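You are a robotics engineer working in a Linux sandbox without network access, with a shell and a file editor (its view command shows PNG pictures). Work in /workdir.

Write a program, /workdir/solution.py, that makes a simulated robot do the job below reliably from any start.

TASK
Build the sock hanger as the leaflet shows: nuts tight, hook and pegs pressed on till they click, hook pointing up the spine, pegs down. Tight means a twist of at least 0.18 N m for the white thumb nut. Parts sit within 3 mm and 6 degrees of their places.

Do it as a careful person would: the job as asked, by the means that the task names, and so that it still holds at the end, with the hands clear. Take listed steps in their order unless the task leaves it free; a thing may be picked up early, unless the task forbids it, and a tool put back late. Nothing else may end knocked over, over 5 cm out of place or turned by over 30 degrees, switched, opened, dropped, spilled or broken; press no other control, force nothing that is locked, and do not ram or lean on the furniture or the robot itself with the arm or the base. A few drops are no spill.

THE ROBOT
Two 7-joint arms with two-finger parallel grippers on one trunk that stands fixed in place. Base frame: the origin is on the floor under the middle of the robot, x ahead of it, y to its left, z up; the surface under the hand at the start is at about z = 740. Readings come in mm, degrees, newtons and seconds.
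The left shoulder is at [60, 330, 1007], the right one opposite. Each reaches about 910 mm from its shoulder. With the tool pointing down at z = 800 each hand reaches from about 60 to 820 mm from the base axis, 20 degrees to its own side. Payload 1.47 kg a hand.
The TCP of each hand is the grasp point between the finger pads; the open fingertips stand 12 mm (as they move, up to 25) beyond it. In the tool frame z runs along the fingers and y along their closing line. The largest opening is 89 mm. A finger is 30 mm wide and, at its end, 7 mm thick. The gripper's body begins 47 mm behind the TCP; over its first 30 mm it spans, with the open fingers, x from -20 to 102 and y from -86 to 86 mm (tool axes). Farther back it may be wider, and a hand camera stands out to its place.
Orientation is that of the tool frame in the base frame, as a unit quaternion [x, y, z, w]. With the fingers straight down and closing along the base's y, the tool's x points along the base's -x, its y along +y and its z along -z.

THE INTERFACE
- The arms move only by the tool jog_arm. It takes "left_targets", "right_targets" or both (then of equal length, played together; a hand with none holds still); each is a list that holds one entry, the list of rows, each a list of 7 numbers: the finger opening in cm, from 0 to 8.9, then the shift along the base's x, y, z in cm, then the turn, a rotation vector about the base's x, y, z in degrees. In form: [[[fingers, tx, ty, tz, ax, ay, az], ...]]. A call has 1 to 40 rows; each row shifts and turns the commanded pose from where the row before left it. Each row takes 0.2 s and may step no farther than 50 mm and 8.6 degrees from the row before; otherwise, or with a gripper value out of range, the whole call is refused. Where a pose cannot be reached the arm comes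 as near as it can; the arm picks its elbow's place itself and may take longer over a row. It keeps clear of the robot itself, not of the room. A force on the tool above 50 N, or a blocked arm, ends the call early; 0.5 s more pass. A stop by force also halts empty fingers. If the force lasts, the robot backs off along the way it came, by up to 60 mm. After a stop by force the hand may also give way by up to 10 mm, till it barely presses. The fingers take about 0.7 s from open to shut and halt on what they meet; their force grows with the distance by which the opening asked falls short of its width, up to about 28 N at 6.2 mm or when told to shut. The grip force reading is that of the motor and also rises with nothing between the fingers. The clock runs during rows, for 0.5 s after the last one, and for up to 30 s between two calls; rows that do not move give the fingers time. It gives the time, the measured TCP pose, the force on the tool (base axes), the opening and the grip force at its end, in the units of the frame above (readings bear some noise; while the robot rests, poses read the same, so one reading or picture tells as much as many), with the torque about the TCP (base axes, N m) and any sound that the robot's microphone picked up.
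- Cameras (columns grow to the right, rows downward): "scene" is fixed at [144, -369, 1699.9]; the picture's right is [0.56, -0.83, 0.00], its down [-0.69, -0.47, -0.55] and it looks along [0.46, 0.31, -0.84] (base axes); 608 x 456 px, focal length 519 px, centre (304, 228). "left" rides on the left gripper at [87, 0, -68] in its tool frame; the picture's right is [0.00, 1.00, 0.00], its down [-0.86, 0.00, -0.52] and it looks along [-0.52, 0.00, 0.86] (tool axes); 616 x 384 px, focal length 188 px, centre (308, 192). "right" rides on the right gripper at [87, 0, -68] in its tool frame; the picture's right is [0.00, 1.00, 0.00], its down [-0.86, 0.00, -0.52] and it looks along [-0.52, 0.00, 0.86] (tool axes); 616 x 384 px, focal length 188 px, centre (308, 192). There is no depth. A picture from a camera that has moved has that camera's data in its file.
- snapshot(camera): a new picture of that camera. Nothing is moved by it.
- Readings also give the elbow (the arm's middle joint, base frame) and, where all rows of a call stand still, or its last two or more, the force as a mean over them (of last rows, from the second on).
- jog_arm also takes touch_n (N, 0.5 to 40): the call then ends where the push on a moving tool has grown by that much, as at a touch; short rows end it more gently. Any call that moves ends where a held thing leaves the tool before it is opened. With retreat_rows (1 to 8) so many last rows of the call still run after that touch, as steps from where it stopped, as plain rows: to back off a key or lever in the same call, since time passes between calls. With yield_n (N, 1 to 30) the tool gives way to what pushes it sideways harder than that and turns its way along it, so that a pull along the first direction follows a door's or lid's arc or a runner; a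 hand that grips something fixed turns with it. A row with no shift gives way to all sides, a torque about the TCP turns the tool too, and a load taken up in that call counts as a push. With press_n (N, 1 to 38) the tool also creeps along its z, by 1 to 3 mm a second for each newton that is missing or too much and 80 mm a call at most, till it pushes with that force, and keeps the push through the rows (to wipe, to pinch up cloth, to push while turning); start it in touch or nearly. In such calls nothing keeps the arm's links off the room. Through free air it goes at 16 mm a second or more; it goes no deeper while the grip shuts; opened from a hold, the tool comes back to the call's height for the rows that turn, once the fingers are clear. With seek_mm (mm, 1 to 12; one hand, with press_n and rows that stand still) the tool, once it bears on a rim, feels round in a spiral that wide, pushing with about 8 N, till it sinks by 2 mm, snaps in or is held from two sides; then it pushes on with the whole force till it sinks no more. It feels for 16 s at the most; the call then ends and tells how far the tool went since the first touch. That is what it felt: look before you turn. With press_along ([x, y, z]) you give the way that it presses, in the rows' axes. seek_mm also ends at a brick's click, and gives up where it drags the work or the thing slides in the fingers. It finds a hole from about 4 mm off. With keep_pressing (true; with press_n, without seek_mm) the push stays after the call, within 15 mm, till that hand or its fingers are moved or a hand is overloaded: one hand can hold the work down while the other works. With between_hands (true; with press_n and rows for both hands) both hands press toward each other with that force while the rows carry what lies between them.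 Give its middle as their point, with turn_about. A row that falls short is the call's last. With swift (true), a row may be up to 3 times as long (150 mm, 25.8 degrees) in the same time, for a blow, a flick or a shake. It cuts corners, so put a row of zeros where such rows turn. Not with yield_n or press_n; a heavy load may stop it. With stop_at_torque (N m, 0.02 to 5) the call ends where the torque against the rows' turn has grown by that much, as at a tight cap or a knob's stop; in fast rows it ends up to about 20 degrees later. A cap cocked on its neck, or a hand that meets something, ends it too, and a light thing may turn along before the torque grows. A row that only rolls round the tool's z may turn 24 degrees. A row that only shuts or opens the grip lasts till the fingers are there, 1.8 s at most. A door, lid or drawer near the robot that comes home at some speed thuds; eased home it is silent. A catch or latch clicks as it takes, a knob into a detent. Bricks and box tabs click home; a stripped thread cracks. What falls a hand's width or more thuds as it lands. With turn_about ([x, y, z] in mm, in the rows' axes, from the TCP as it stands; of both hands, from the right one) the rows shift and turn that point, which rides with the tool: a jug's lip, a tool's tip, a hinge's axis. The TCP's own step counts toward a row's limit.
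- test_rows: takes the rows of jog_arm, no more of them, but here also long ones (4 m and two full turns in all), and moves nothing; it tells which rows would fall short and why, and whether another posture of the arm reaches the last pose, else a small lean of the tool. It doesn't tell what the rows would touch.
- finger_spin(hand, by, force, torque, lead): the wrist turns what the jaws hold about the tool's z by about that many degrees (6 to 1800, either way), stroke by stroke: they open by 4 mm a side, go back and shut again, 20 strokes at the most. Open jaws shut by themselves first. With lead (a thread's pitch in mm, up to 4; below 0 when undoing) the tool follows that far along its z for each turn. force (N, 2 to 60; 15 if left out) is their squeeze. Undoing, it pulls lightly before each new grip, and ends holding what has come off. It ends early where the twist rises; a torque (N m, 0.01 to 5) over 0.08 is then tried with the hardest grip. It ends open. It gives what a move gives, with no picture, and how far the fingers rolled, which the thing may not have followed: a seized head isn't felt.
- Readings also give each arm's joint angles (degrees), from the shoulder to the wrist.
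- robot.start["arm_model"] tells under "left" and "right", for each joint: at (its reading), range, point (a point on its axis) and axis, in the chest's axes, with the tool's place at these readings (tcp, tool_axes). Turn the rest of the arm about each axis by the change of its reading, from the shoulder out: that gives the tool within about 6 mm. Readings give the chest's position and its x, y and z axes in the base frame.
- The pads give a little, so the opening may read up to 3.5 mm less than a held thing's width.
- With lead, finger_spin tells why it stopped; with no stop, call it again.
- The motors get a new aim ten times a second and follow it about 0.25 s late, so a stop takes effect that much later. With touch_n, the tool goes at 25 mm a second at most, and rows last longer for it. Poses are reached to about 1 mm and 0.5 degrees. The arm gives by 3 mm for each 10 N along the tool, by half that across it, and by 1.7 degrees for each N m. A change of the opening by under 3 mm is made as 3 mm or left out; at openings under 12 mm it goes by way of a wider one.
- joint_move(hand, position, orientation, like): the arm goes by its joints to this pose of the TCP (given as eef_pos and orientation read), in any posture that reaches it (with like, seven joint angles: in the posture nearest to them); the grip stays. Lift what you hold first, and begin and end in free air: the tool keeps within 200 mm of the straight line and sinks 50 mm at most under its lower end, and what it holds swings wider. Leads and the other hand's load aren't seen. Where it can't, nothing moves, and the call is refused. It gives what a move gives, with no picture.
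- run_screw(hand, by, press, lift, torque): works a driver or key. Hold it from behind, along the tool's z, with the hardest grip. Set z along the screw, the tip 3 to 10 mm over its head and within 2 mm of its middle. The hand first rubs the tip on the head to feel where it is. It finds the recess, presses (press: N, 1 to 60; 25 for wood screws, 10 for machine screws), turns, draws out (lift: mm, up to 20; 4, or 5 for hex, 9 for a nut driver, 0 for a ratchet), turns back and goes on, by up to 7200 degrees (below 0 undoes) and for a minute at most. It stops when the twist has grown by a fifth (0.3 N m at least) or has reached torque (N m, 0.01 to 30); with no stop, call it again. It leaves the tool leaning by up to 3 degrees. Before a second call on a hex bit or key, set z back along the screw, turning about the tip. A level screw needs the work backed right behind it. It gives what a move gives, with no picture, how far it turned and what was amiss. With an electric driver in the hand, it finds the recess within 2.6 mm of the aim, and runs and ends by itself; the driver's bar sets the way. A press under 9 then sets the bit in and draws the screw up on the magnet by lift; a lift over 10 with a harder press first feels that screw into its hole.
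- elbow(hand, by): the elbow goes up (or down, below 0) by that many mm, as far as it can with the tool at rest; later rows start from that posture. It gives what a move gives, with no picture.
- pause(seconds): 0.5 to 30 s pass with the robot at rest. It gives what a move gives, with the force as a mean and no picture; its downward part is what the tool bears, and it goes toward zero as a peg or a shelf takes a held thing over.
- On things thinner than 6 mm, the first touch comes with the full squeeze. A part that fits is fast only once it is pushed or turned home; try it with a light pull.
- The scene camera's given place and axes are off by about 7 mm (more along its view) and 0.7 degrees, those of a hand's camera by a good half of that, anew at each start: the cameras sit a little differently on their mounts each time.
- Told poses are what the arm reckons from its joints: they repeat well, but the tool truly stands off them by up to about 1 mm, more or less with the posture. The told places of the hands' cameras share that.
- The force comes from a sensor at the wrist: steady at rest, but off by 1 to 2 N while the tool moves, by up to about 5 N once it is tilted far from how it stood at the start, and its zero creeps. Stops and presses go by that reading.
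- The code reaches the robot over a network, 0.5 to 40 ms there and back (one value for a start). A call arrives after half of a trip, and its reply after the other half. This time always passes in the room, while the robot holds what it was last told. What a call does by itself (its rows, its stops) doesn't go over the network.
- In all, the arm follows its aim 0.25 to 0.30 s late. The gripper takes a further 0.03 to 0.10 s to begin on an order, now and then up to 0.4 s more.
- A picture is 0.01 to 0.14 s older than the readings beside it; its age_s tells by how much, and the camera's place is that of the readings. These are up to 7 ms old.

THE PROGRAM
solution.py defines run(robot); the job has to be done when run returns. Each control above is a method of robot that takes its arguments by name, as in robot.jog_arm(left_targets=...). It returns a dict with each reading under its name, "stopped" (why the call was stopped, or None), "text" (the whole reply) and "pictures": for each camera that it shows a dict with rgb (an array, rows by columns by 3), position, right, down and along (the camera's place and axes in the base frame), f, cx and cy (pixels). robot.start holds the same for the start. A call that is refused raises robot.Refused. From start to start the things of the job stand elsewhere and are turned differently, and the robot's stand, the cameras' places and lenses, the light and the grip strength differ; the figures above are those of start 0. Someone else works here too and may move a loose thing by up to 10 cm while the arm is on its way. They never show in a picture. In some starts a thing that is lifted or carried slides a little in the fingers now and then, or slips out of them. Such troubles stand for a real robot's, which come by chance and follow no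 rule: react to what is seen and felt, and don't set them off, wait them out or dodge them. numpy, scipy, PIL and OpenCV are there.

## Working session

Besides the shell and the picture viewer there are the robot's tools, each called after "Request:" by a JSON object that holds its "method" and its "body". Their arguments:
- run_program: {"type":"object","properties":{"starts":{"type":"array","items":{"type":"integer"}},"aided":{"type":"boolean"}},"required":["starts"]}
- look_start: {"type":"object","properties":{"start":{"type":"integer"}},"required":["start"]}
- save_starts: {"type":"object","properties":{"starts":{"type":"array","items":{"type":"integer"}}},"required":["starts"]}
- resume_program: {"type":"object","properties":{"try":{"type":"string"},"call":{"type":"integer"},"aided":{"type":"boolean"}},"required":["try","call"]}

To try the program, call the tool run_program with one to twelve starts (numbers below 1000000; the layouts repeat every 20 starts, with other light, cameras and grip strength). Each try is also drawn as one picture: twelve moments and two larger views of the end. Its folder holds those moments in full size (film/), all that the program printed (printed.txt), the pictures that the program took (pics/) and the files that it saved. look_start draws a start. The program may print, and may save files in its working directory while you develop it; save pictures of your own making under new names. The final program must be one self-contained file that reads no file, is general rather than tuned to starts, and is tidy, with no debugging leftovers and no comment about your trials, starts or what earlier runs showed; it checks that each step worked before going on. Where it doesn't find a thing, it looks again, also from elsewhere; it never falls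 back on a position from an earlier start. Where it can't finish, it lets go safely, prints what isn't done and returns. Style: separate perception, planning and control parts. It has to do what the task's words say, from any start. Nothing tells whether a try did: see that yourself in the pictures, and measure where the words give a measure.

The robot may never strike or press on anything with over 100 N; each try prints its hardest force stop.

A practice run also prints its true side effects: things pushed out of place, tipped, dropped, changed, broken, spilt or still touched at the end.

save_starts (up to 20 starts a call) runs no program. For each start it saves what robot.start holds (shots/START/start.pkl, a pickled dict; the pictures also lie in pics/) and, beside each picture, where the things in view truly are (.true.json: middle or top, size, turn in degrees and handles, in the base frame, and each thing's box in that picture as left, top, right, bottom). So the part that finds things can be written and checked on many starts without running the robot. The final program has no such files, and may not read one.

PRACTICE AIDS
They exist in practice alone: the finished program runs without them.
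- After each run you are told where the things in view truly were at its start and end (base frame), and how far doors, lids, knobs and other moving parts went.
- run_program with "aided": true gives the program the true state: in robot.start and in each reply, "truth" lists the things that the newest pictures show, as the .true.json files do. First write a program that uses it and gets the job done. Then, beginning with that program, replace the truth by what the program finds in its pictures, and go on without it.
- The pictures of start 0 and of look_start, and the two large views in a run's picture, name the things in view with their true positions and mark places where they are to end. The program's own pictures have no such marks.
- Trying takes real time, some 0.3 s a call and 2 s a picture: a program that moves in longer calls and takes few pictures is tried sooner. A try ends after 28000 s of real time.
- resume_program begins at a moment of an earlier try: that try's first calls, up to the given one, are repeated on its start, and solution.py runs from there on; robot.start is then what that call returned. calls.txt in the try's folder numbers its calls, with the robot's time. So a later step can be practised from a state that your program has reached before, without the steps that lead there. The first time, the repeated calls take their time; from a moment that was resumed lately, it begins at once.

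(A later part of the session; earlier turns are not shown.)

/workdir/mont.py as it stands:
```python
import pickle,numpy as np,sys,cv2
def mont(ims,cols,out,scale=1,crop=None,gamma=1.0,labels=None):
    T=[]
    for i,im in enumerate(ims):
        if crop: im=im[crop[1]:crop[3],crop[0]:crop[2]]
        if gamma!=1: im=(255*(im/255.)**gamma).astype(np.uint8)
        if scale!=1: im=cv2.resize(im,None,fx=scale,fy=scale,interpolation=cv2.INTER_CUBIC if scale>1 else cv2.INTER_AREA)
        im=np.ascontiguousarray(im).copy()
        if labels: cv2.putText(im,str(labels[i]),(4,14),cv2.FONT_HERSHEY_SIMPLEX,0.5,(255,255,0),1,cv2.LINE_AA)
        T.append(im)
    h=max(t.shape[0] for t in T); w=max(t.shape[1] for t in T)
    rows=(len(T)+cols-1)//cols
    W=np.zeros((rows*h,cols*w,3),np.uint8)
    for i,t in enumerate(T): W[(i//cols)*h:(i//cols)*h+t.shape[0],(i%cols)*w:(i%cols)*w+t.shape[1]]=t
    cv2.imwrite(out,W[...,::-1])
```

View /workdir/runs/040_start155/film.png

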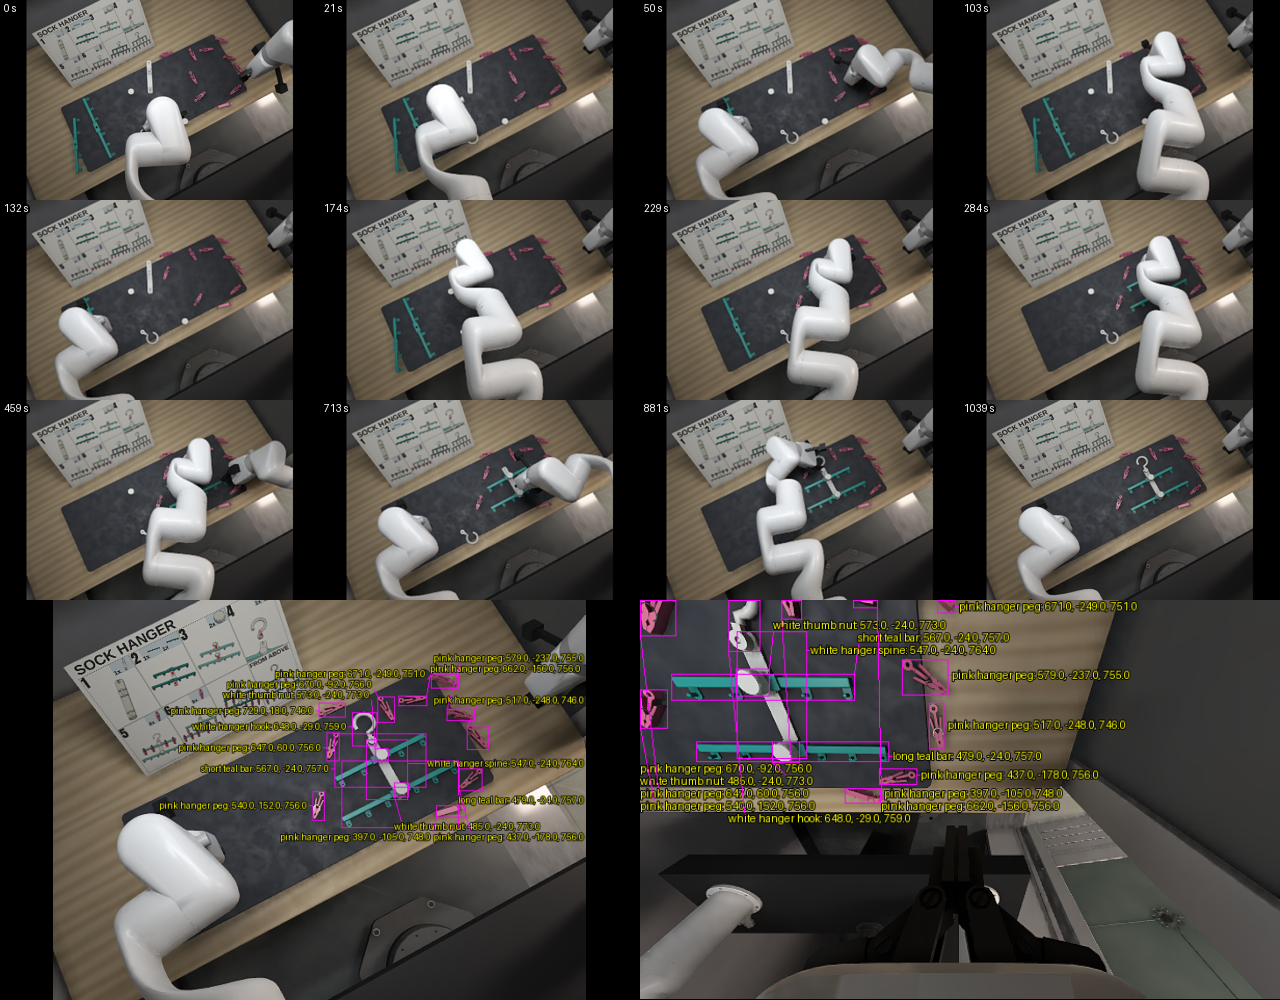

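```bash
cd /workdir && cmp solution.py solution_040.py && echo same && wc -l solution.py && python3 -m py_compile solution.py && echo compiles; grep -nE "open\(|pickle|truth|imwrite|np\.load|np\.save|start [0-9]|DEBUG|debug" solution.py | head -20; echo ---; cat end036.py; echo ---; cat judge.py; ls runs | grep '^040'
```

```text
same
2421 solution.py
compiles
---
from judge import judge, rot
import numpy as np
# spine, short, long, nut, nut, hook, ten pegs: x y z yaw as printed at the end of each try
D={100:"598 6 764 -88;618 7 757 -87;531 3 757 -87;624 7 773 0;537 3 773 0;;497 -35 756 -87;492 86 756 -88;494 37 756 -86;502 -133 756 -87;578 109 756 -86;489 135 756 -87;500 -84 756 -87;588 -98 756 -88;585 -43 756 -87;581 54 756 -88",
101:"545 -1 764 -90;565 -1 757 -91;477 0 757 -91;483 -1 773 0;571 -2 773 0;646 -2 758 -91;441 -85 756 -92;531 47 756 -91;529 -49 756 -91;440 -134 756 -91;532 103 756 -90;528 -104 756 -92;444 85 756 -91;443 36 756 -91;444 134 756 -90;442 -35 756 -92",
102:"562 3 764 -82;582 5 757 -82;494 -6 757 -83;588 6 773 0;501 -5 773 0;662 16 758 -83;477 -144 756 -81;448 74 756 -83;470 -95 756 -82;442 122 756 -82;533 104 756 -84;455 26 756 -84;554 -47 756 -83;541 48 756 -82;562 -102 756 -83;464 -46 756 -84",
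103:"542 3 764 -90;563 3 757 -90;474 3 757 -91;480 3 773 0;568 3 773 0;643 3 758 -89;527 107 756 -90;439 -33 756 -91;528 -46 756 -89;440 137 756 -90;438 -81 756 -92;440 89 756 -91;528 -101 756 -90;438 -131 756 -91;527 51 756 -91;439 39 756 -91",
104:"604 -4 764 -89;624 -3 757 -89;536 -5 757 -89;542 -4 773 0;630 -3 773 0;;504 -140 756 -89;503 -91 756 -89;590 -51 756 -89;499 79 756 -89;588 100 756 -89;590 -107 756 -89;501 -42 756 -89;500 30 756 -89;589 45 756 -90;498 128 756 -89",
105:"592 -23 764 -87;612 -22 757 -86;524 -28 757 -87;618 -21 773 0;531 -27 773 0;693 -17 758 -86;497 -163 756 -87;585 -128 756 -86;487 6 756 -87;484 55 756 -87;569 80 756 -87;481 104 756 -87;574 24 756 -86;494 -115 756 -86;491 -66 756 -87;581 -72 756 -86",
106:"600 0 764 -89;619 0 757 -89;532 -1 757 -90;626 1 773 0;538 -1 773 0;701 3 758 -89;498 -134 756 -91;585 -48 756 -89;497 35 756 -90;496 85 756 -91;583 48 756 -89;496 134 756 -91;586 -104 756 -89;497 -37 756 -89;497 -86 756 -90;582 104 756 -89",
107:"557 6 764 -86;577 7 757 -84;489 1 757 -86;583 7 773 0;495 1 773 0;658 12 758 -87;456 -37 756 -86;537 50 756 -83;445 133 756 -86;460 -86 756 -86;452 35 756 -86;547 -45 756 -84;449 84 756 -86;552 -100 756 -86;532 107 756 -84;463 -135 756 -86",
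108:"601 -13 764 -92;621 -14 757 -92;533 -12 757 -92;539 -12 773 0;627 -14 773 0;702 -15 758 -89;494 -144 756 -93;500 75 756 -93;502 123 756 -92;497 -47 756 -92;587 35 756 -92;589 91 756 -92;584 -61 756 -92;499 26 756 -93;582 -116 756 -92;495 -95 756 -92",
109:"602 -12 764 -90;621 -12 757 -90;534 -11 757 -91;628 -12 773 0;540 -12 773 0;703 -14 758 -93;497 -145 756 -92;497 -96 756 -90;587 -117 756 -89;501 123 756 -92;586 35 756 -90;587 -61 756 -90;498 -47 756 -91;500 74 756 -91;585 92 756 -90;499 25 756 -91"}
def show(D):
    for s,t in D.items():
        rows=[[float(v) for v in r.split()] for r in t.split(';')]; note=''
        if not rows[5]:
            sp=rows[0]; rows[5]=[*(sp[:2]+rot(sp[3])@(0,101)),758,sp[3]]; note='(hook not listed, left out)'
        print(s,judge([(k,r[:3],r[3]) for k,r in zip(['spine','short','long','nut','nut','hook']+['peg']*10,rows)]),note)
if __name__=='__main__': show(D)
---
"""end state of aided runs, from the last truth lists: swing of the bars and deviation of the pegs"""
import sys,pickle,numpy as np
from scipy.optimize import least_squares
NAME={'white hanger spine':'spine','long teal bar':'long','short teal bar':'short','pink hanger peg':'peg','white hanger hook':'hook','white thumb nut':'nut'}
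def rot(a): a=np.radians(a); return np.array([[np.cos(a),-np.sin(a)],[np.sin(a),np.cos(a)]])
def wr(a): return (a+180)%360-180
PIN={'short':(48,104),'long':(36,85,134)}; SY={'short':26,'long':-62}
def judge(T):
    g=lambda k:[t for t in T if t[0]==k]
    if [len(g(k)) for k in ('spine','long','short','peg','hook','nut')]!=[1,1,1,10,1,2]: return None
    sp=g('spine')[0]
    loc=lambda c,v: rot(-v[2])@(np.array(c[:2])-v[:2])
    v0=np.r_[sp[1][:2],sp[2]]
    slots=[(b,s*x) for b in PIN for x in PIN[b] for s in (-1,1)]
    pegs=[]
    for t in g('peg'):
        ring=np.array(t[1][:2])-rot(t[2])@(0,-25.7)
        pegs.append((t,ring,min(slots,key=lambda s:np.linalg.norm(loc(ring,v0)-(s[1],SY[s[0]]-15)))))
    def res(v):
        r=[*(np.array(sp[1][:2])-v[:2]),wr(sp[2]-v[2])]
        for t in g('nut'): l=loc(t[1],v); r+=[l[0],l[1]-(26 if l[1]>-18 else -62)]
        t=g('hook')[0]; l=loc(np.array(t[1][:2])-rot(t[2])@(0,33),v); r+=[.5*l[0]]
        for b,a in (('short',v[3]),('long',v[4])):
            t=g(b)[0]; r+=[*(loc(t[1],v)-(0,SY[b])-rot(a)@(0,-6)),wr(t[2]-v[2]-a)]
        for t,ring,(b,x) in pegs: r+=[*(.7*(loc(ring,v)-(0,SY[b])-rot(v[3] if b=='short' else v[4])@(x,-15)))]
        return r
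    v=least_squares(res,np.r_[v0,0,0]).x
    dev=[np.linalg.norm(loc(t[1],v)-(x,SY[b]-15-25.7)) for t,ring,(b,x) in pegs]
    own=[np.linalg.norm(loc(t[1],v)-(0,SY[b])-rot(v[3] if b=='short' else v[4])@(x,-40.7)) for t,ring,(b,x) in pegs]
    ang=[abs(wr(t[2]-v[2])) for t in g('peg')+g('hook')]
    zs=sorted({(t[0],t[1][2]) for t in T})
    ok=len({s for _,_,s in pegs})==10 and all(t[1][2]==756 for t in g('peg')) and all(t[1][2]==773 for t in g('nut')) and g('hook')[0][1][2]==758
    return f"swing short {v[3]:.2f} long {v[4]:.2f} | peg off: to spine {max(dev):.1f} to own bar {max(own):.1f} | worst angle {max(ang):.1f} | heights {'ok' if ok else zs}"
if __name__=='__main__':
    for d in sys.argv[1:]:
        S=pickle.load(open(d+'/shots.pkl','rb'))
        for s in S[::-1][:6]:
            r=judge([(NAME[t['name']],t['centre'],t['yaw']) for t in s['truth'] if t['name'] in NAME])
            if r: break
        print(d,r)
040_start148
040_start149
040_start150
040_start151
040_start152
040_start153
040_start154
040_start155
040_start156
040_start157
040_start158
040_start159
```

```bash
cd /workdir && for d in runs/040_start*; do echo "== $d"; ls $d | tr '\n' ' '; echo; cat $d/printed.txt | head -40; done
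```

```text
== runs/040_start148
calls.txt film film.png pics printed.txt solution.py 
The sock hanger is built.
== runs/040_start149
calls.txt film film.png pics printed.txt solution.py 
The sock hanger is built.
== runs/040_start150
calls.txt film film.png pics printed.txt solution.py 
hook: the left hand was stopped in row 10 (left hand): the held thing left the tool; the commanded pose is now the measured one
The sock hanger is built.
== runs/040_start151
calls.txt film film.png pics printed.txt solution.py 
The sock hanger is built.
== runs/040_start152
calls.txt film film.png pics printed.txt solution.py 
peg 3 of the long bar: the part has shifted in the fingers
The sock hanger is built.
== runs/040_start153
calls.txt film film.png pics printed.txt solution.py 
spine: the left hand was stopped in row 4 (left hand): the held thing left the tool; the commanded pose is now the measured one
spine: something lies under the part
peg 2 of the long bar: the right hand was stopped in row 10 (right hand): the held thing left the tool; the commanded pose is now the measured one
The sock hanger is built.
== runs/040_start154
calls.txt film film.png pics printed.txt solution.py 
The sock hanger is built.
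== runs/040_start155
calls.txt film film.png pics printed.txt solution.py 
spine: the left hand was stopped in row 3 (left hand): the held thing left the tool; the commanded pose is now the measured one
hook: the fingers met something on their way down
hook: the part has shifted in the fingers
hook: the fingers met something on their way down
hook: the fingers met something on their way down
hook: the fingers met something on their way down
hook: the fingers met something on their way down
hook: the fingers did not close on the part
hook: the fingers did not close on the part
hook: the fingers did not close on the part
hook: the fingers did not close on the part
Not done: hook, peg 1 of the short bar, peg 2 of the short bar, peg 3 of the short bar, peg 4 of the short bar, peg 1 of the long bar, peg 2 of the long bar, peg 3 of the long bar, peg 4 of the long bar, peg 5 of the long bar, peg 6 of the long bar
== runs/040_start156
calls.txt film film.png pics printed.txt solution.py 
peg 6 of the long bar: the right hand was stopped in row 2 (right hand): the held thing left the tool; the commanded pose is now the measured one
The sock hanger is built.
== runs/040_start157
calls.txt film film.png pics printed.txt solution.py 
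peg 5 of the long bar: the part has shifted in the fingers
The sock hanger is built.
== runs/040_start158
calls.txt film film.png pics printed.txt solution.py 
peg 4 of the short bar: the right hand was stopped in row 20 (right hand): the held thing left the tool; the commanded pose is now the measured one
peg 1 of the long bar: the right hand was stopped in row 11 (right hand): the held thing left the tool; the commanded pose is now the measured one
peg 1 of the long bar: the right hand was stopped in row 11 (right hand): the held thing left the tool; the commanded pose is now the measured one
The sock hanger is built.
== runs/040_start159
calls.txt film film.png pics printed.txt solution.py 
short bar: the left hand was stopped in row 3 (left hand): the held thing left the tool; the commanded pose is now the measured one
peg 2 of the long bar: the part does not lie right in its seat
The sock hanger is built.
```

```bash
cd /workdir && cat mm.py; ls runs/040_start155/pics | wc -l; ls runs/040_start155/pics | grep png | tail -70 | tr '\n' ' '; echo; sed -n '225,330p' runs/040_start155/calls.txt | cut -c1-220
```

```text
import sys,glob,cv2,numpy as np
from mont import mont
run,out=sys.argv[1:3]; ns=sys.argv[3:]
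F={int(f.split('/')[-1].split('_')[0]):f for f in glob.glob(f'runs/{run}/pics/*_[lr]*.png')}
fs=[F[int(n)] for n in ns]
mont([cv2.imread(f)[...,::-1] for f in fs],3,out,scale=1,crop=(40,0,576,330),gamma=.7,labels=[f.split('/')[-1][:-4] for f in fs])
204
143_left.png 146_left.png 153_left.png 159_left.png 163_left.png 165_left.png 168_left.png 170_left.png 176_left.png 182_left.png 191_left.png 208_right.png 211_left.png 214_left.png 216_left.png 218_left.png 224_left.png 229_left.png 236_left.png 255_right.png 257_right.png 259_right.png 261_right.png 263_right.png 267_right.png 270_right.png 273_left.png 279_left.png 286_left.png 288_left.png 291_right.png 293_right.png 295_right.png 307_right.png 310_right.png 314_right.png 316_right.png 318_right.png 322_right.png 324_right.png 326_right.png 330_right.png 332_right.png 334_right.png 339_right.png 341_right.png 343_right.png 345_right.png 357_right.png 362_left.png 369_left.png 372_right.png 374_right.png 376_right.png 388_right.png 391_left.png 398_left.png 401_right.png 403_right.png 405_right.png 417_right.png 419_right.png 425_right.png 430_right.png 434_right.png 436_right.png 448_right.png 451_left.png 457_left.png 461_right.png 
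225 704.4 s jog_arm
226 706.3 s jog_arm
227 707.4 s jog_arm
228 707.5 s snapshot
229 713.3 s jog_arm
230 713.3 s snapshot
231 717.0 s jog_arm
232 722.0 s jog_arm
233 722.1 s snapshot
234 723.4 s jog_arm
235 725.2 s jog_arm
236 726.4 s jog_arm
237 727.5 s jog_arm
238 732.7 s jog_arm
239 732.7 s snapshot
240 735.0 s jog_arm
241 736.6 s jog_arm
242 753.7 s jog_arm
243 755.5 s jog_arm
244 756.5 s jog_arm
245 756.5 s snapshot
246 757.9 s jog_arm
247 757.9 s snapshot
248 762.6 s jog_arm
249 765.1 s jog_arm
250 765.1 s snapshot
251 767.6 s jog_arm
252 767.6 s snapshot
253 771.9 s jog_arm
254 771.9 s snapshot
255 774.1 s jog_arm
256 775.0 s jog_arm
257 776.8 s jog_arm
258 778.2 s jog_arm
259 779.3 s jog_arm
260 780.4 s jog_arm
261 785.4 s jog_arm
262 786.4 s jog_arm
263 787.4 s jog_arm
264 788.5 s jog_arm
265 790.1 s jog_arm
266 790.1 s snapshot
267 794.5 s jog_arm
268 794.6 s snapshot
269 797.2 s jog_arm
270 798.6 s jog_arm
271 799.8 s jog_arm
272 799.8 s snapshot
273 803.3 s jog_arm
274 803.3 s snapshot
275 807.6 s jog_arm
276 807.6 s snapshot
277 809.5 s jog_arm
278 810.8 s jog_arm
279 811.9 s jog_arm
280 812.0 s snapshot
281 815.5 s jog_arm
282 815.5 s snapshot
283 819.7 s jog_arm
284 819.7 s snapshot
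285 822.2 s jog_arm
286 823.6 s jog_arm
287 824.8 s jog_arm
288 824.8 s snapshot
289 828.3 s jog_arm
290 828.4 s snapshot
291 832.5 s jog_arm
292 832.5 s snapshot
293 835.2 s jog_arm
294 836.5 s jog_arm
295 837.6 s jog_arm
296 837.6 s snapshot
297 841.0 s jog_arm
298 841.0 s snapshot
299 843.5 s jog_arm
300 843.5 s snapshot
301 847.7 s jog_arm
302 847.7 s snapshot
303 849.8 s jog_arm
304 850.8 s jog_arm
305 852.5 s jog_arm
306 853.5 s jog_arm
307 854.5 s jog_arm
308 855.6 s jog_arm
309 860.7 s jog_arm
310 861.7 s jog_arm
311 862.6 s jog_arm
312 863.8 s jog_arm
313 865.4 s jog_arm
314 865.4 s snapshot
315 869.9 s jog_arm
316 871.4 s jog_arm
317 872.9 s joint_move
318 877.1 s jog_arm
319 877.1 s snapshot
320 879.7 s jog_arm
321 881.4 s jog_arm
322 882.6 s jog_arm
323 883.8 s jog_arm
324 884.9 s jog_arm
325 884.9 s snapshot
326 890.4 s jog_arm
327 893.0 s jog_arm
328 893.0 s snapshot
329 895.4 s jog_arm
330 895.4 s snapshot
```

```bash
cd /workdir && mkdir -p v && python3 mm.py 040_start155 v/c1.png 236 255 257 259 261 263 267 270 273 && python3 mm.py 040_start155 v/c2.png 279 286 288 291 293 295 307 310 314 && python3 mm.py 040_start155 v/c3.png 316 318 322 324 326 330 332 334 339 && ls v/c*.png
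```

```text
v/c.png
v/c1.png
v/c2.png
v/c3.png
```

View /workdir/v/c1.png

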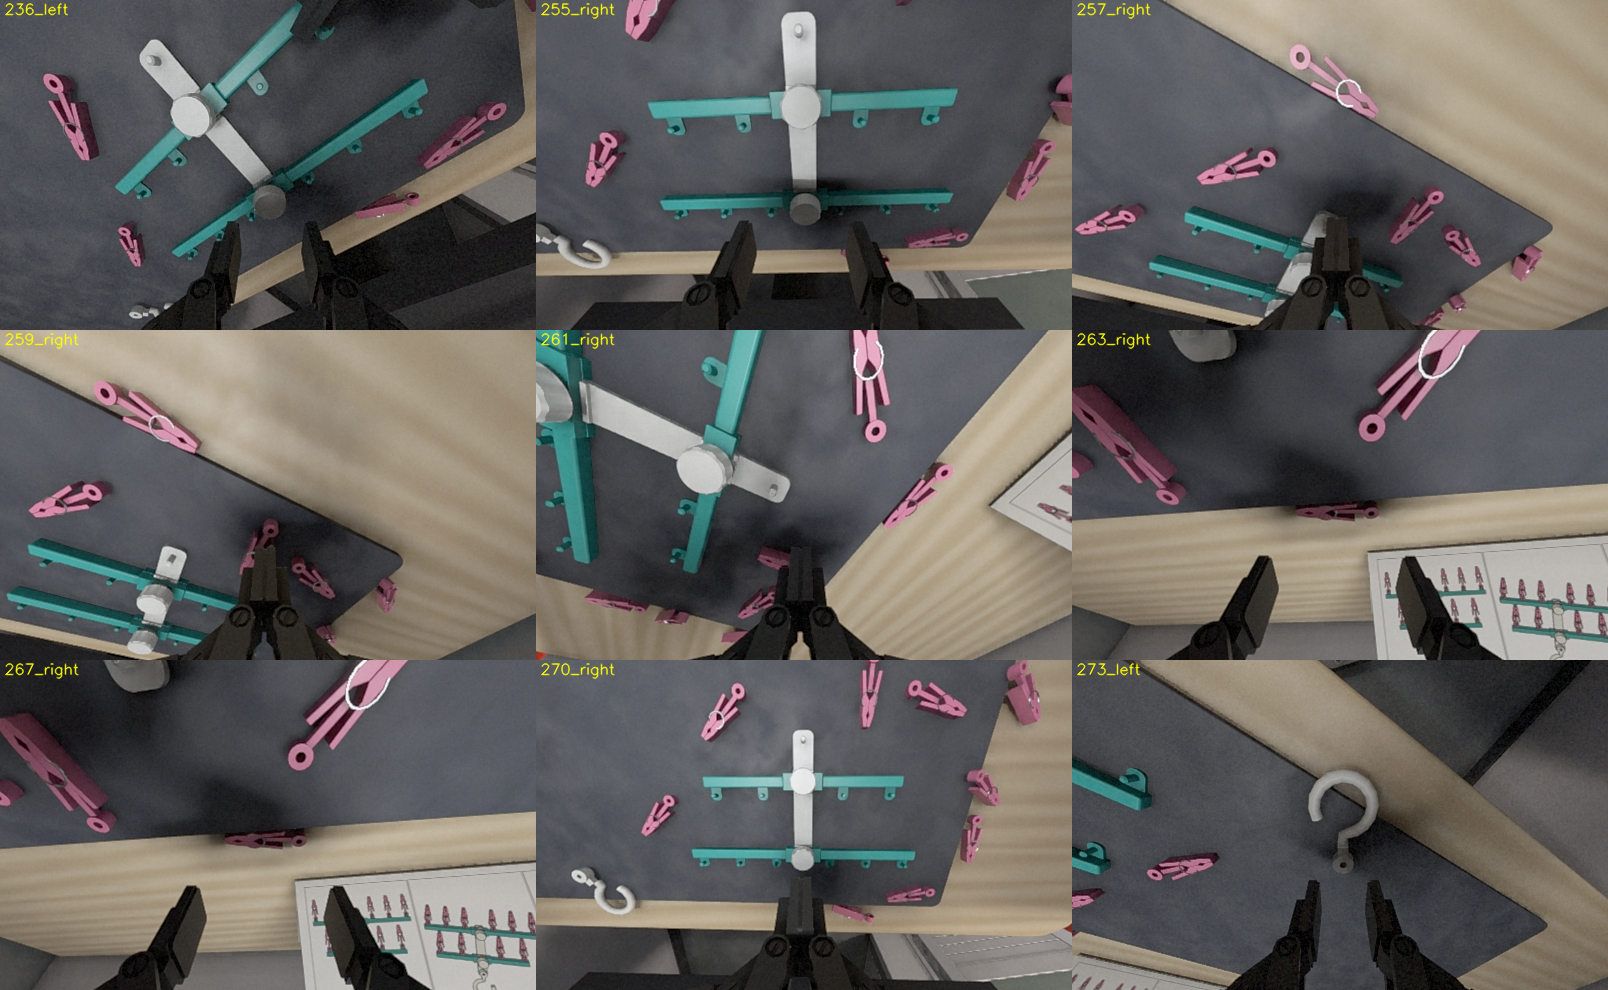

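View /workdir/v/c2.png

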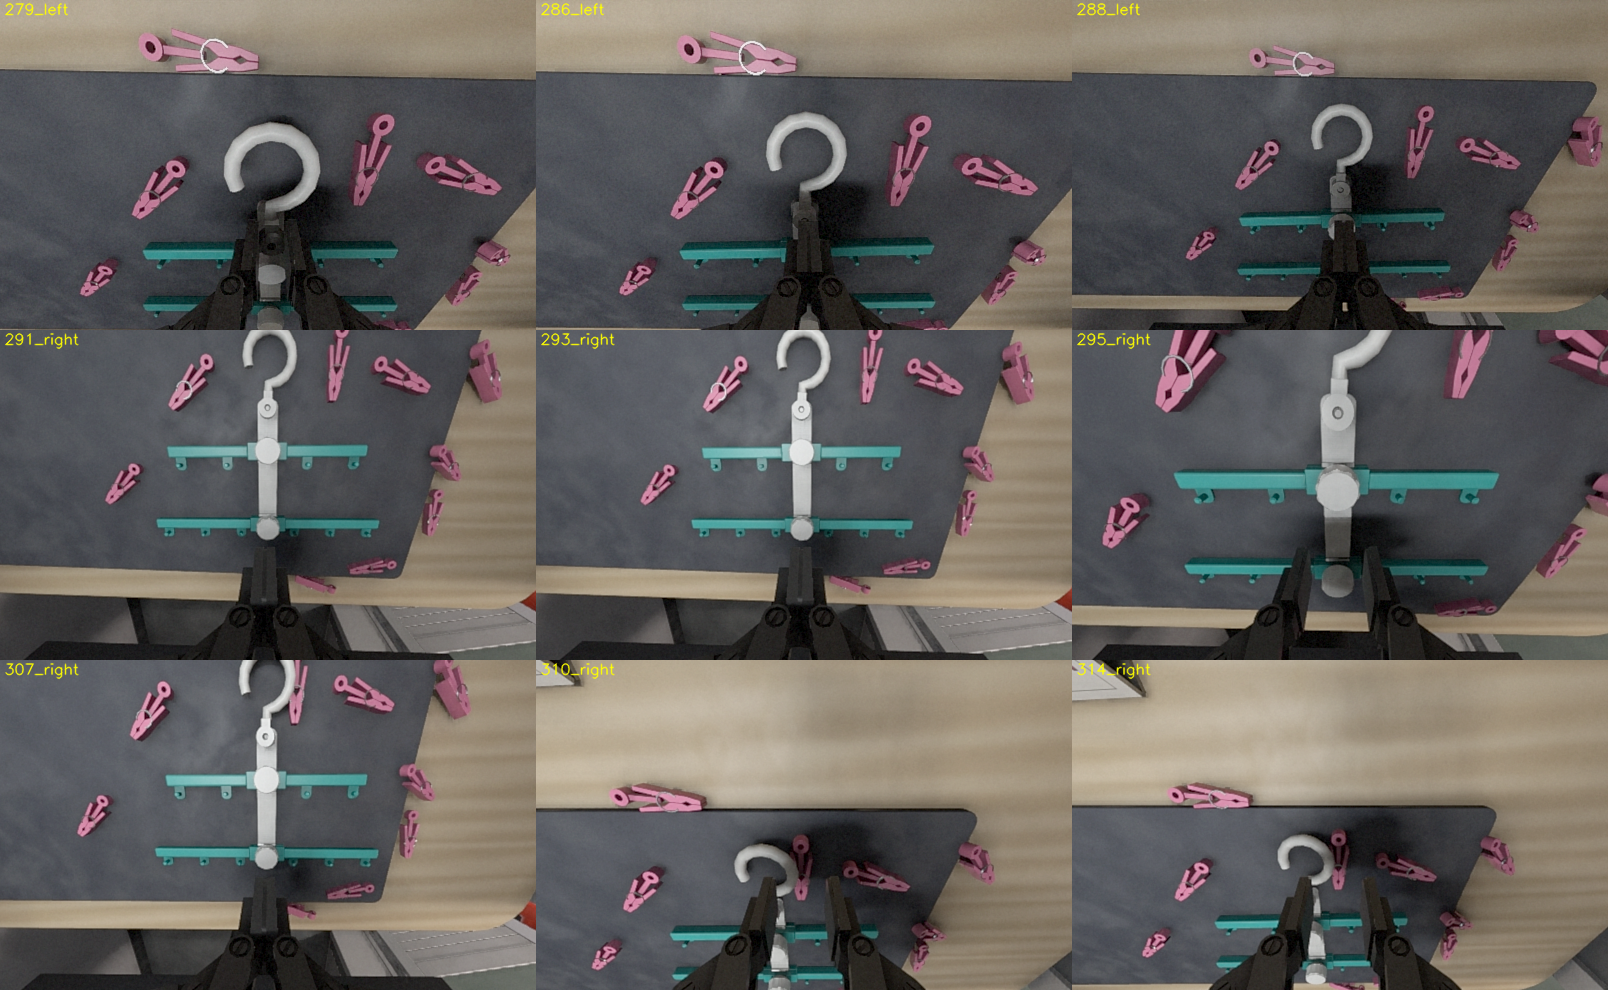

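View /workdir/v/c3.png

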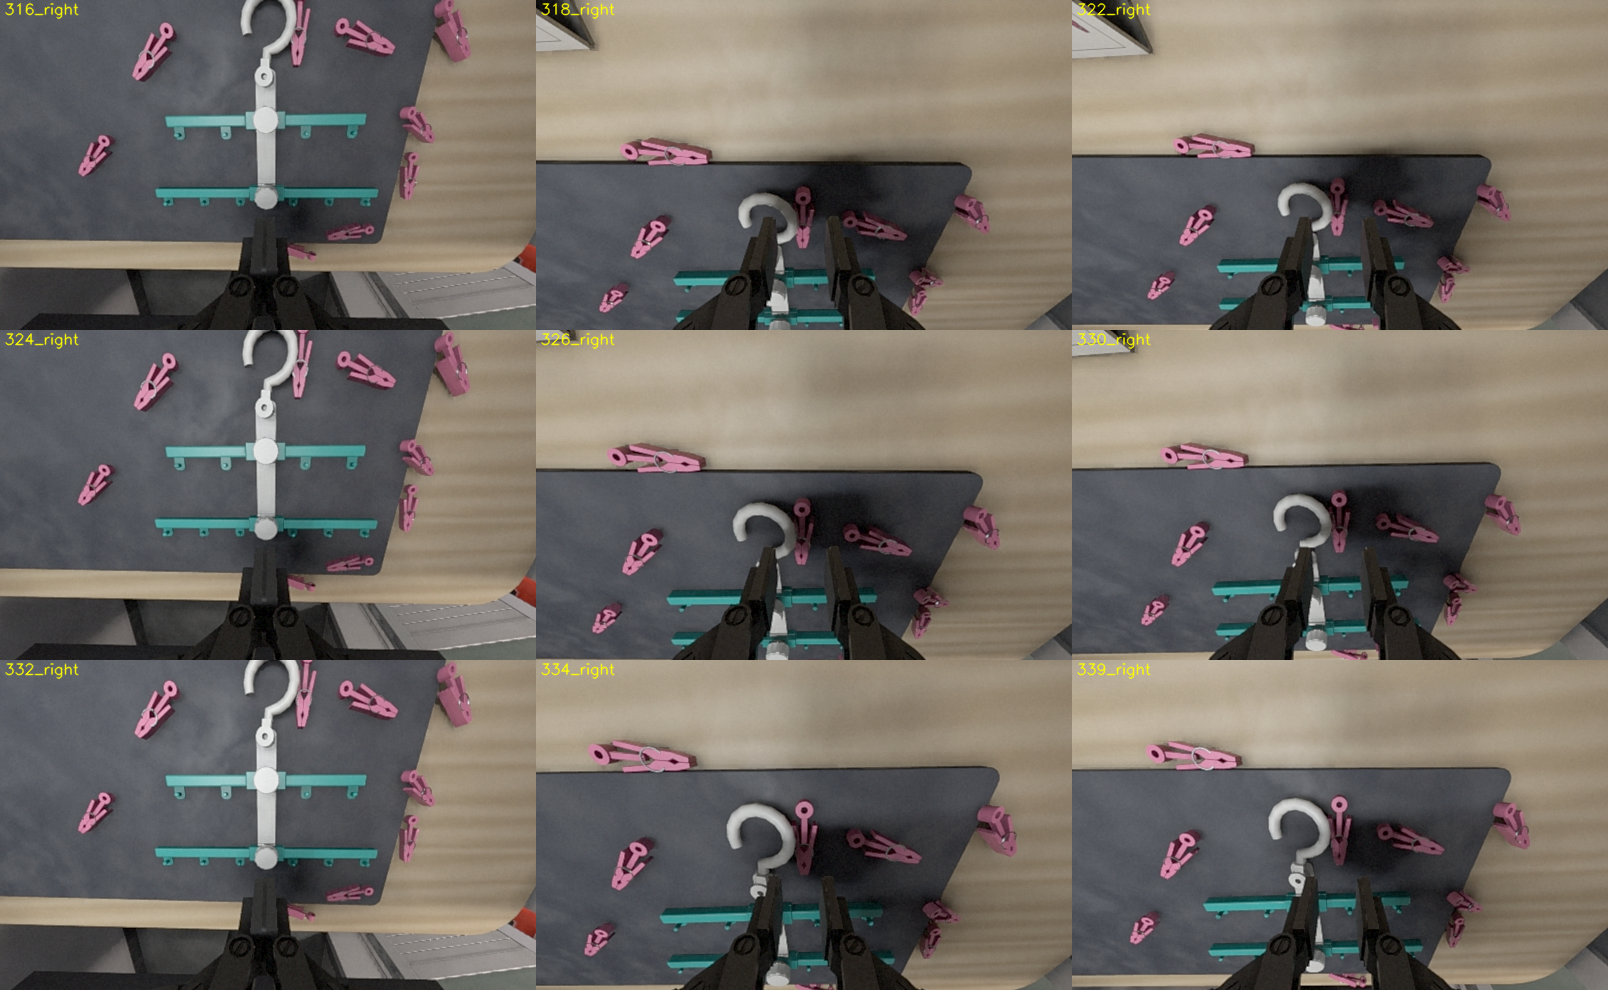

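```bash
cd /workdir && ls src; wc -l src/*; grep -n "^def \|^class \|    def " solution.py | sed -n '100,260p'
```

```text
00_head.py
10_robot.py
20_parts.py
30_perception.py
40_planning.py
50_control.py
60_job.py
   100 src/00_head.py
   140 src/10_robot.py
   237 src/20_parts.py
   738 src/30_perception.py
   502 src/40_planning.py
   245 src/50_control.py
   459 src/60_job.py
  2421 total
855:def rectangle_planes(outline):
870:def outside(planes, points):
875:class Bench:
878:    def __init__(self, pictures, board_z):
906:    def _wedge(self, outline):
908:        def foot(angle):
918:    def ground_z(self, points, margin=0.0):
921:    def room(self, points):
925:    def room_for_arm(self, stance):
930:    def open_view(self, picture):
942:    def laid(self, kind, attitude, eye, spot):
949:    def levelled(self, pose):
953:    def bears_level(self, part):
958:    def ways_to_lie(self, part):
970:class Scene:
973:    def __init__(self, bench):
978:    def parts(self):
982:    def frame(self):
985:    def loose_ones(self, kind):
988:    def lacks(self, kind):
991:    def is_tangled(self, part):
994:    def build_in(self, seat, pose):
998:    def take_out(self, seat):
1001:    def update(self, picture, held=None):
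1012:    def _place_assembly(self, spine_pose):
1018:    def _without_built(self, picture, colour):
1022:    def _bare_frame(self, picture, assembly=None):
1027:    def _frames_in(self, picture, within, swings):
1041:    def follow_assembly(self, picture):
1058:    def is_reversed(self, part, picture):
1062:    def swing_of(self, kind, picture):
1077:    def locate_seat(self, seat, picture):
1088:    def misfit(kind, place, picture):
1099:    def _still_there(self, part, view):
1115:    def _guesses(self, part, picture, rolls=(0,), step=180, slopes=(0,)):
1132:    def _find_new_parts(self, view, whole):
1150:    def _is_used_up(self, kind):
1153:    def _admit(self, part, view, blur):
1161:    def come_to_rest(self, part):
1165:    def lies_flat(self, part, picture):
1177:    def _credit(self, guess, pictures, props):
1185:    def _best_attitude(self, part, pictures, credit, slopes):
1200:    def find_attitude(self, part, pictures):
1234:def bar_grips(kind):
1257:def cheapest(candidates, surcharge):
1268:def hand_points(stance, opening, held=None):
1274:def clearance(stance, opening, points):
1282:def clouds_near(scene, spot, but):
1287:def effort(scene, hand, stance):
1292:def hardship(scene, hand, stance, opening, held=None):
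1301:def is_feasible(scene, hand, stance, opening):
1305:def holds(scene, part, grips, leans, skews=(0,)):
1342:def seat_pose(scene, seat, site):
1351:def stance_for(held, pose, hand):
1357:def is_on_stud(part, pose):
1365:def fitting_holds(scene, part, pose):
1377:def release(hold):
1394:def moving_holds(scene, part):
1401:def best_hold(scene, part, pose, bias):
1409:def next_part(scene, seat, site, bias):
1430:def finished_hanger(scene, site):
1434:def free_ground(scene, reserved):
1447:def resting_place(scene, part, hold, shunned, reserved, goal):
1470:    def surcharge(stance):
1478:def in_the_way(scene, kind, pose, margin=ELBOW_ROOM - 3):
1484:def site_cost(scene, parts, slack=0):
1499:def is_astray(scene):
1506:def choose_site(scene):
1530:def carrying_hold(scene, site):
1541:def viewpoint(scene, target, at_hand, merit_of):
1561:def side_views(part):
1568:def parking_stance(scene, hand):
1574:def way_in(hand, start):
1583:def survey_stances(hand):
1588:def search_spots(scene):
1595:def probing_stance(scene, hand):
1604:def calibration_tours(scene, hand, targets):
1617:def holding_stance(scene, hand, kind, work):
1628:def two_handed_roles(scene, kind, nut_pose):
1638:def spinning_stance(place, hand):
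1643:def pressing_stance(scene, part, hands):
1653:def overseeing_stance(scene, spine, eye, pitch=0.0):
1659:def beam_seat(scene, kind, hand):
1665:def squaring_stance(beam, swing, place, hand):
1672:def between(hand, start, goal):
1681:def detours(first, last):
1692:def route(scene, hand, start, goal, opening, held=None):
1699:    def lifted(stance):
1728:class Link:
1731:    def __init__(self, robot):
1734:    def call(self, control, **arguments):
1745:class Hand:
1748:    def __init__(self, link, name):
1755:    def read(self, quantity):
1759:    def pose(self):
1763:    def stance(self):
1767:    def width(self):
1771:    def push(self):
1775:    def load(self):
1780:    def has_its_load(self):
1784:    def bodies(self):
1787:    def picture(self):
1791:    def row(self, shift=(0, 0, 0), turn=(0, 0, 0)):
1794:    def jog(self, rows, **options):
1801:    def rows_through(self, stances, step=45.0):
1825:    def is_at(self, stance, within, askew=2.0):
1830:    def move(self, *stances, within=3.0):
1840:    def rise(self, height):
1843:    def drift(self):
1849:    def lift_elbow(self):
1852:    def swing_to(self, stance):
1859:    def set_fingers(self, opening):
1863:    def feel_toward(self, goal, force=2.5, step=1.5):
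1868:    def reach_down(self, stance):
1874:    def grasp(self, hold, lift):
1886:    def let_go(self):
1890:    def set_down(self, stance, height=24):
1895:    def put_down_here(self):
1902:    def straighten(self, pose):
1907:    def slip_on(self, goal, fit):
1916:    def has_caught(self, unloaded):
1925:    def click_home(self, stance):
1939:    def hold_down(self, stance):
1946:    def screw_down(self):
1956:    def nip(self, width, turn=0.0):
1975:class Builder:
1976:    def __init__(self, robot):
1988:    def steer(self, hand, goal):
1994:    def ease(self, hand):
2011:    def travel(self, hand, goal, opening=None):
2020:    def park(self, hand):
2025:    def go(self, name, goal, opening=None):
2034:    def look(self, hand):
2039:    def aim_at(self, spot, merit_of=lambda eye: 0.0):
2041:        def merit_by_now(eye):
2050:    def look_at(self, spot):
2053:    def look_over_site(self):
2057:    def survey(self):
2060:    def search_for(self, kind):
2076:    def map_out(self, pictures, board_z):
2081:    def probe_board(self, name):
2090:    def calibrate_camera(self, name):
2099:    def prepare(self):
2122:    def bias(self, hold):
2124:        def is_like(name, stance, within):
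2132:    def examine(self, part, picture):
2143:    def take(self, part, pose):
2176:    def lay_down(self, hand, goal):
2192:    def empty(self, hand):
2200:    def move_hanger(self):
2221:    def line_up(self, hand, seat):
2240:    def put_in(self, hand, seat):
2257:    def check(self, seat, picture):
2273:    def hanger_held_down(self, bar, nut_pose):
2283:    def reach_round(self, hand, seat, stance_of, opening):
2294:    def measure_swing(self, bar):
2302:    def tighten(self, seat, picture):
2325:    def press_on(self, seat, picture):
2336:    def fill(self, seat):
2351:    def build(self, seat):
2371:    def recover(self):
```

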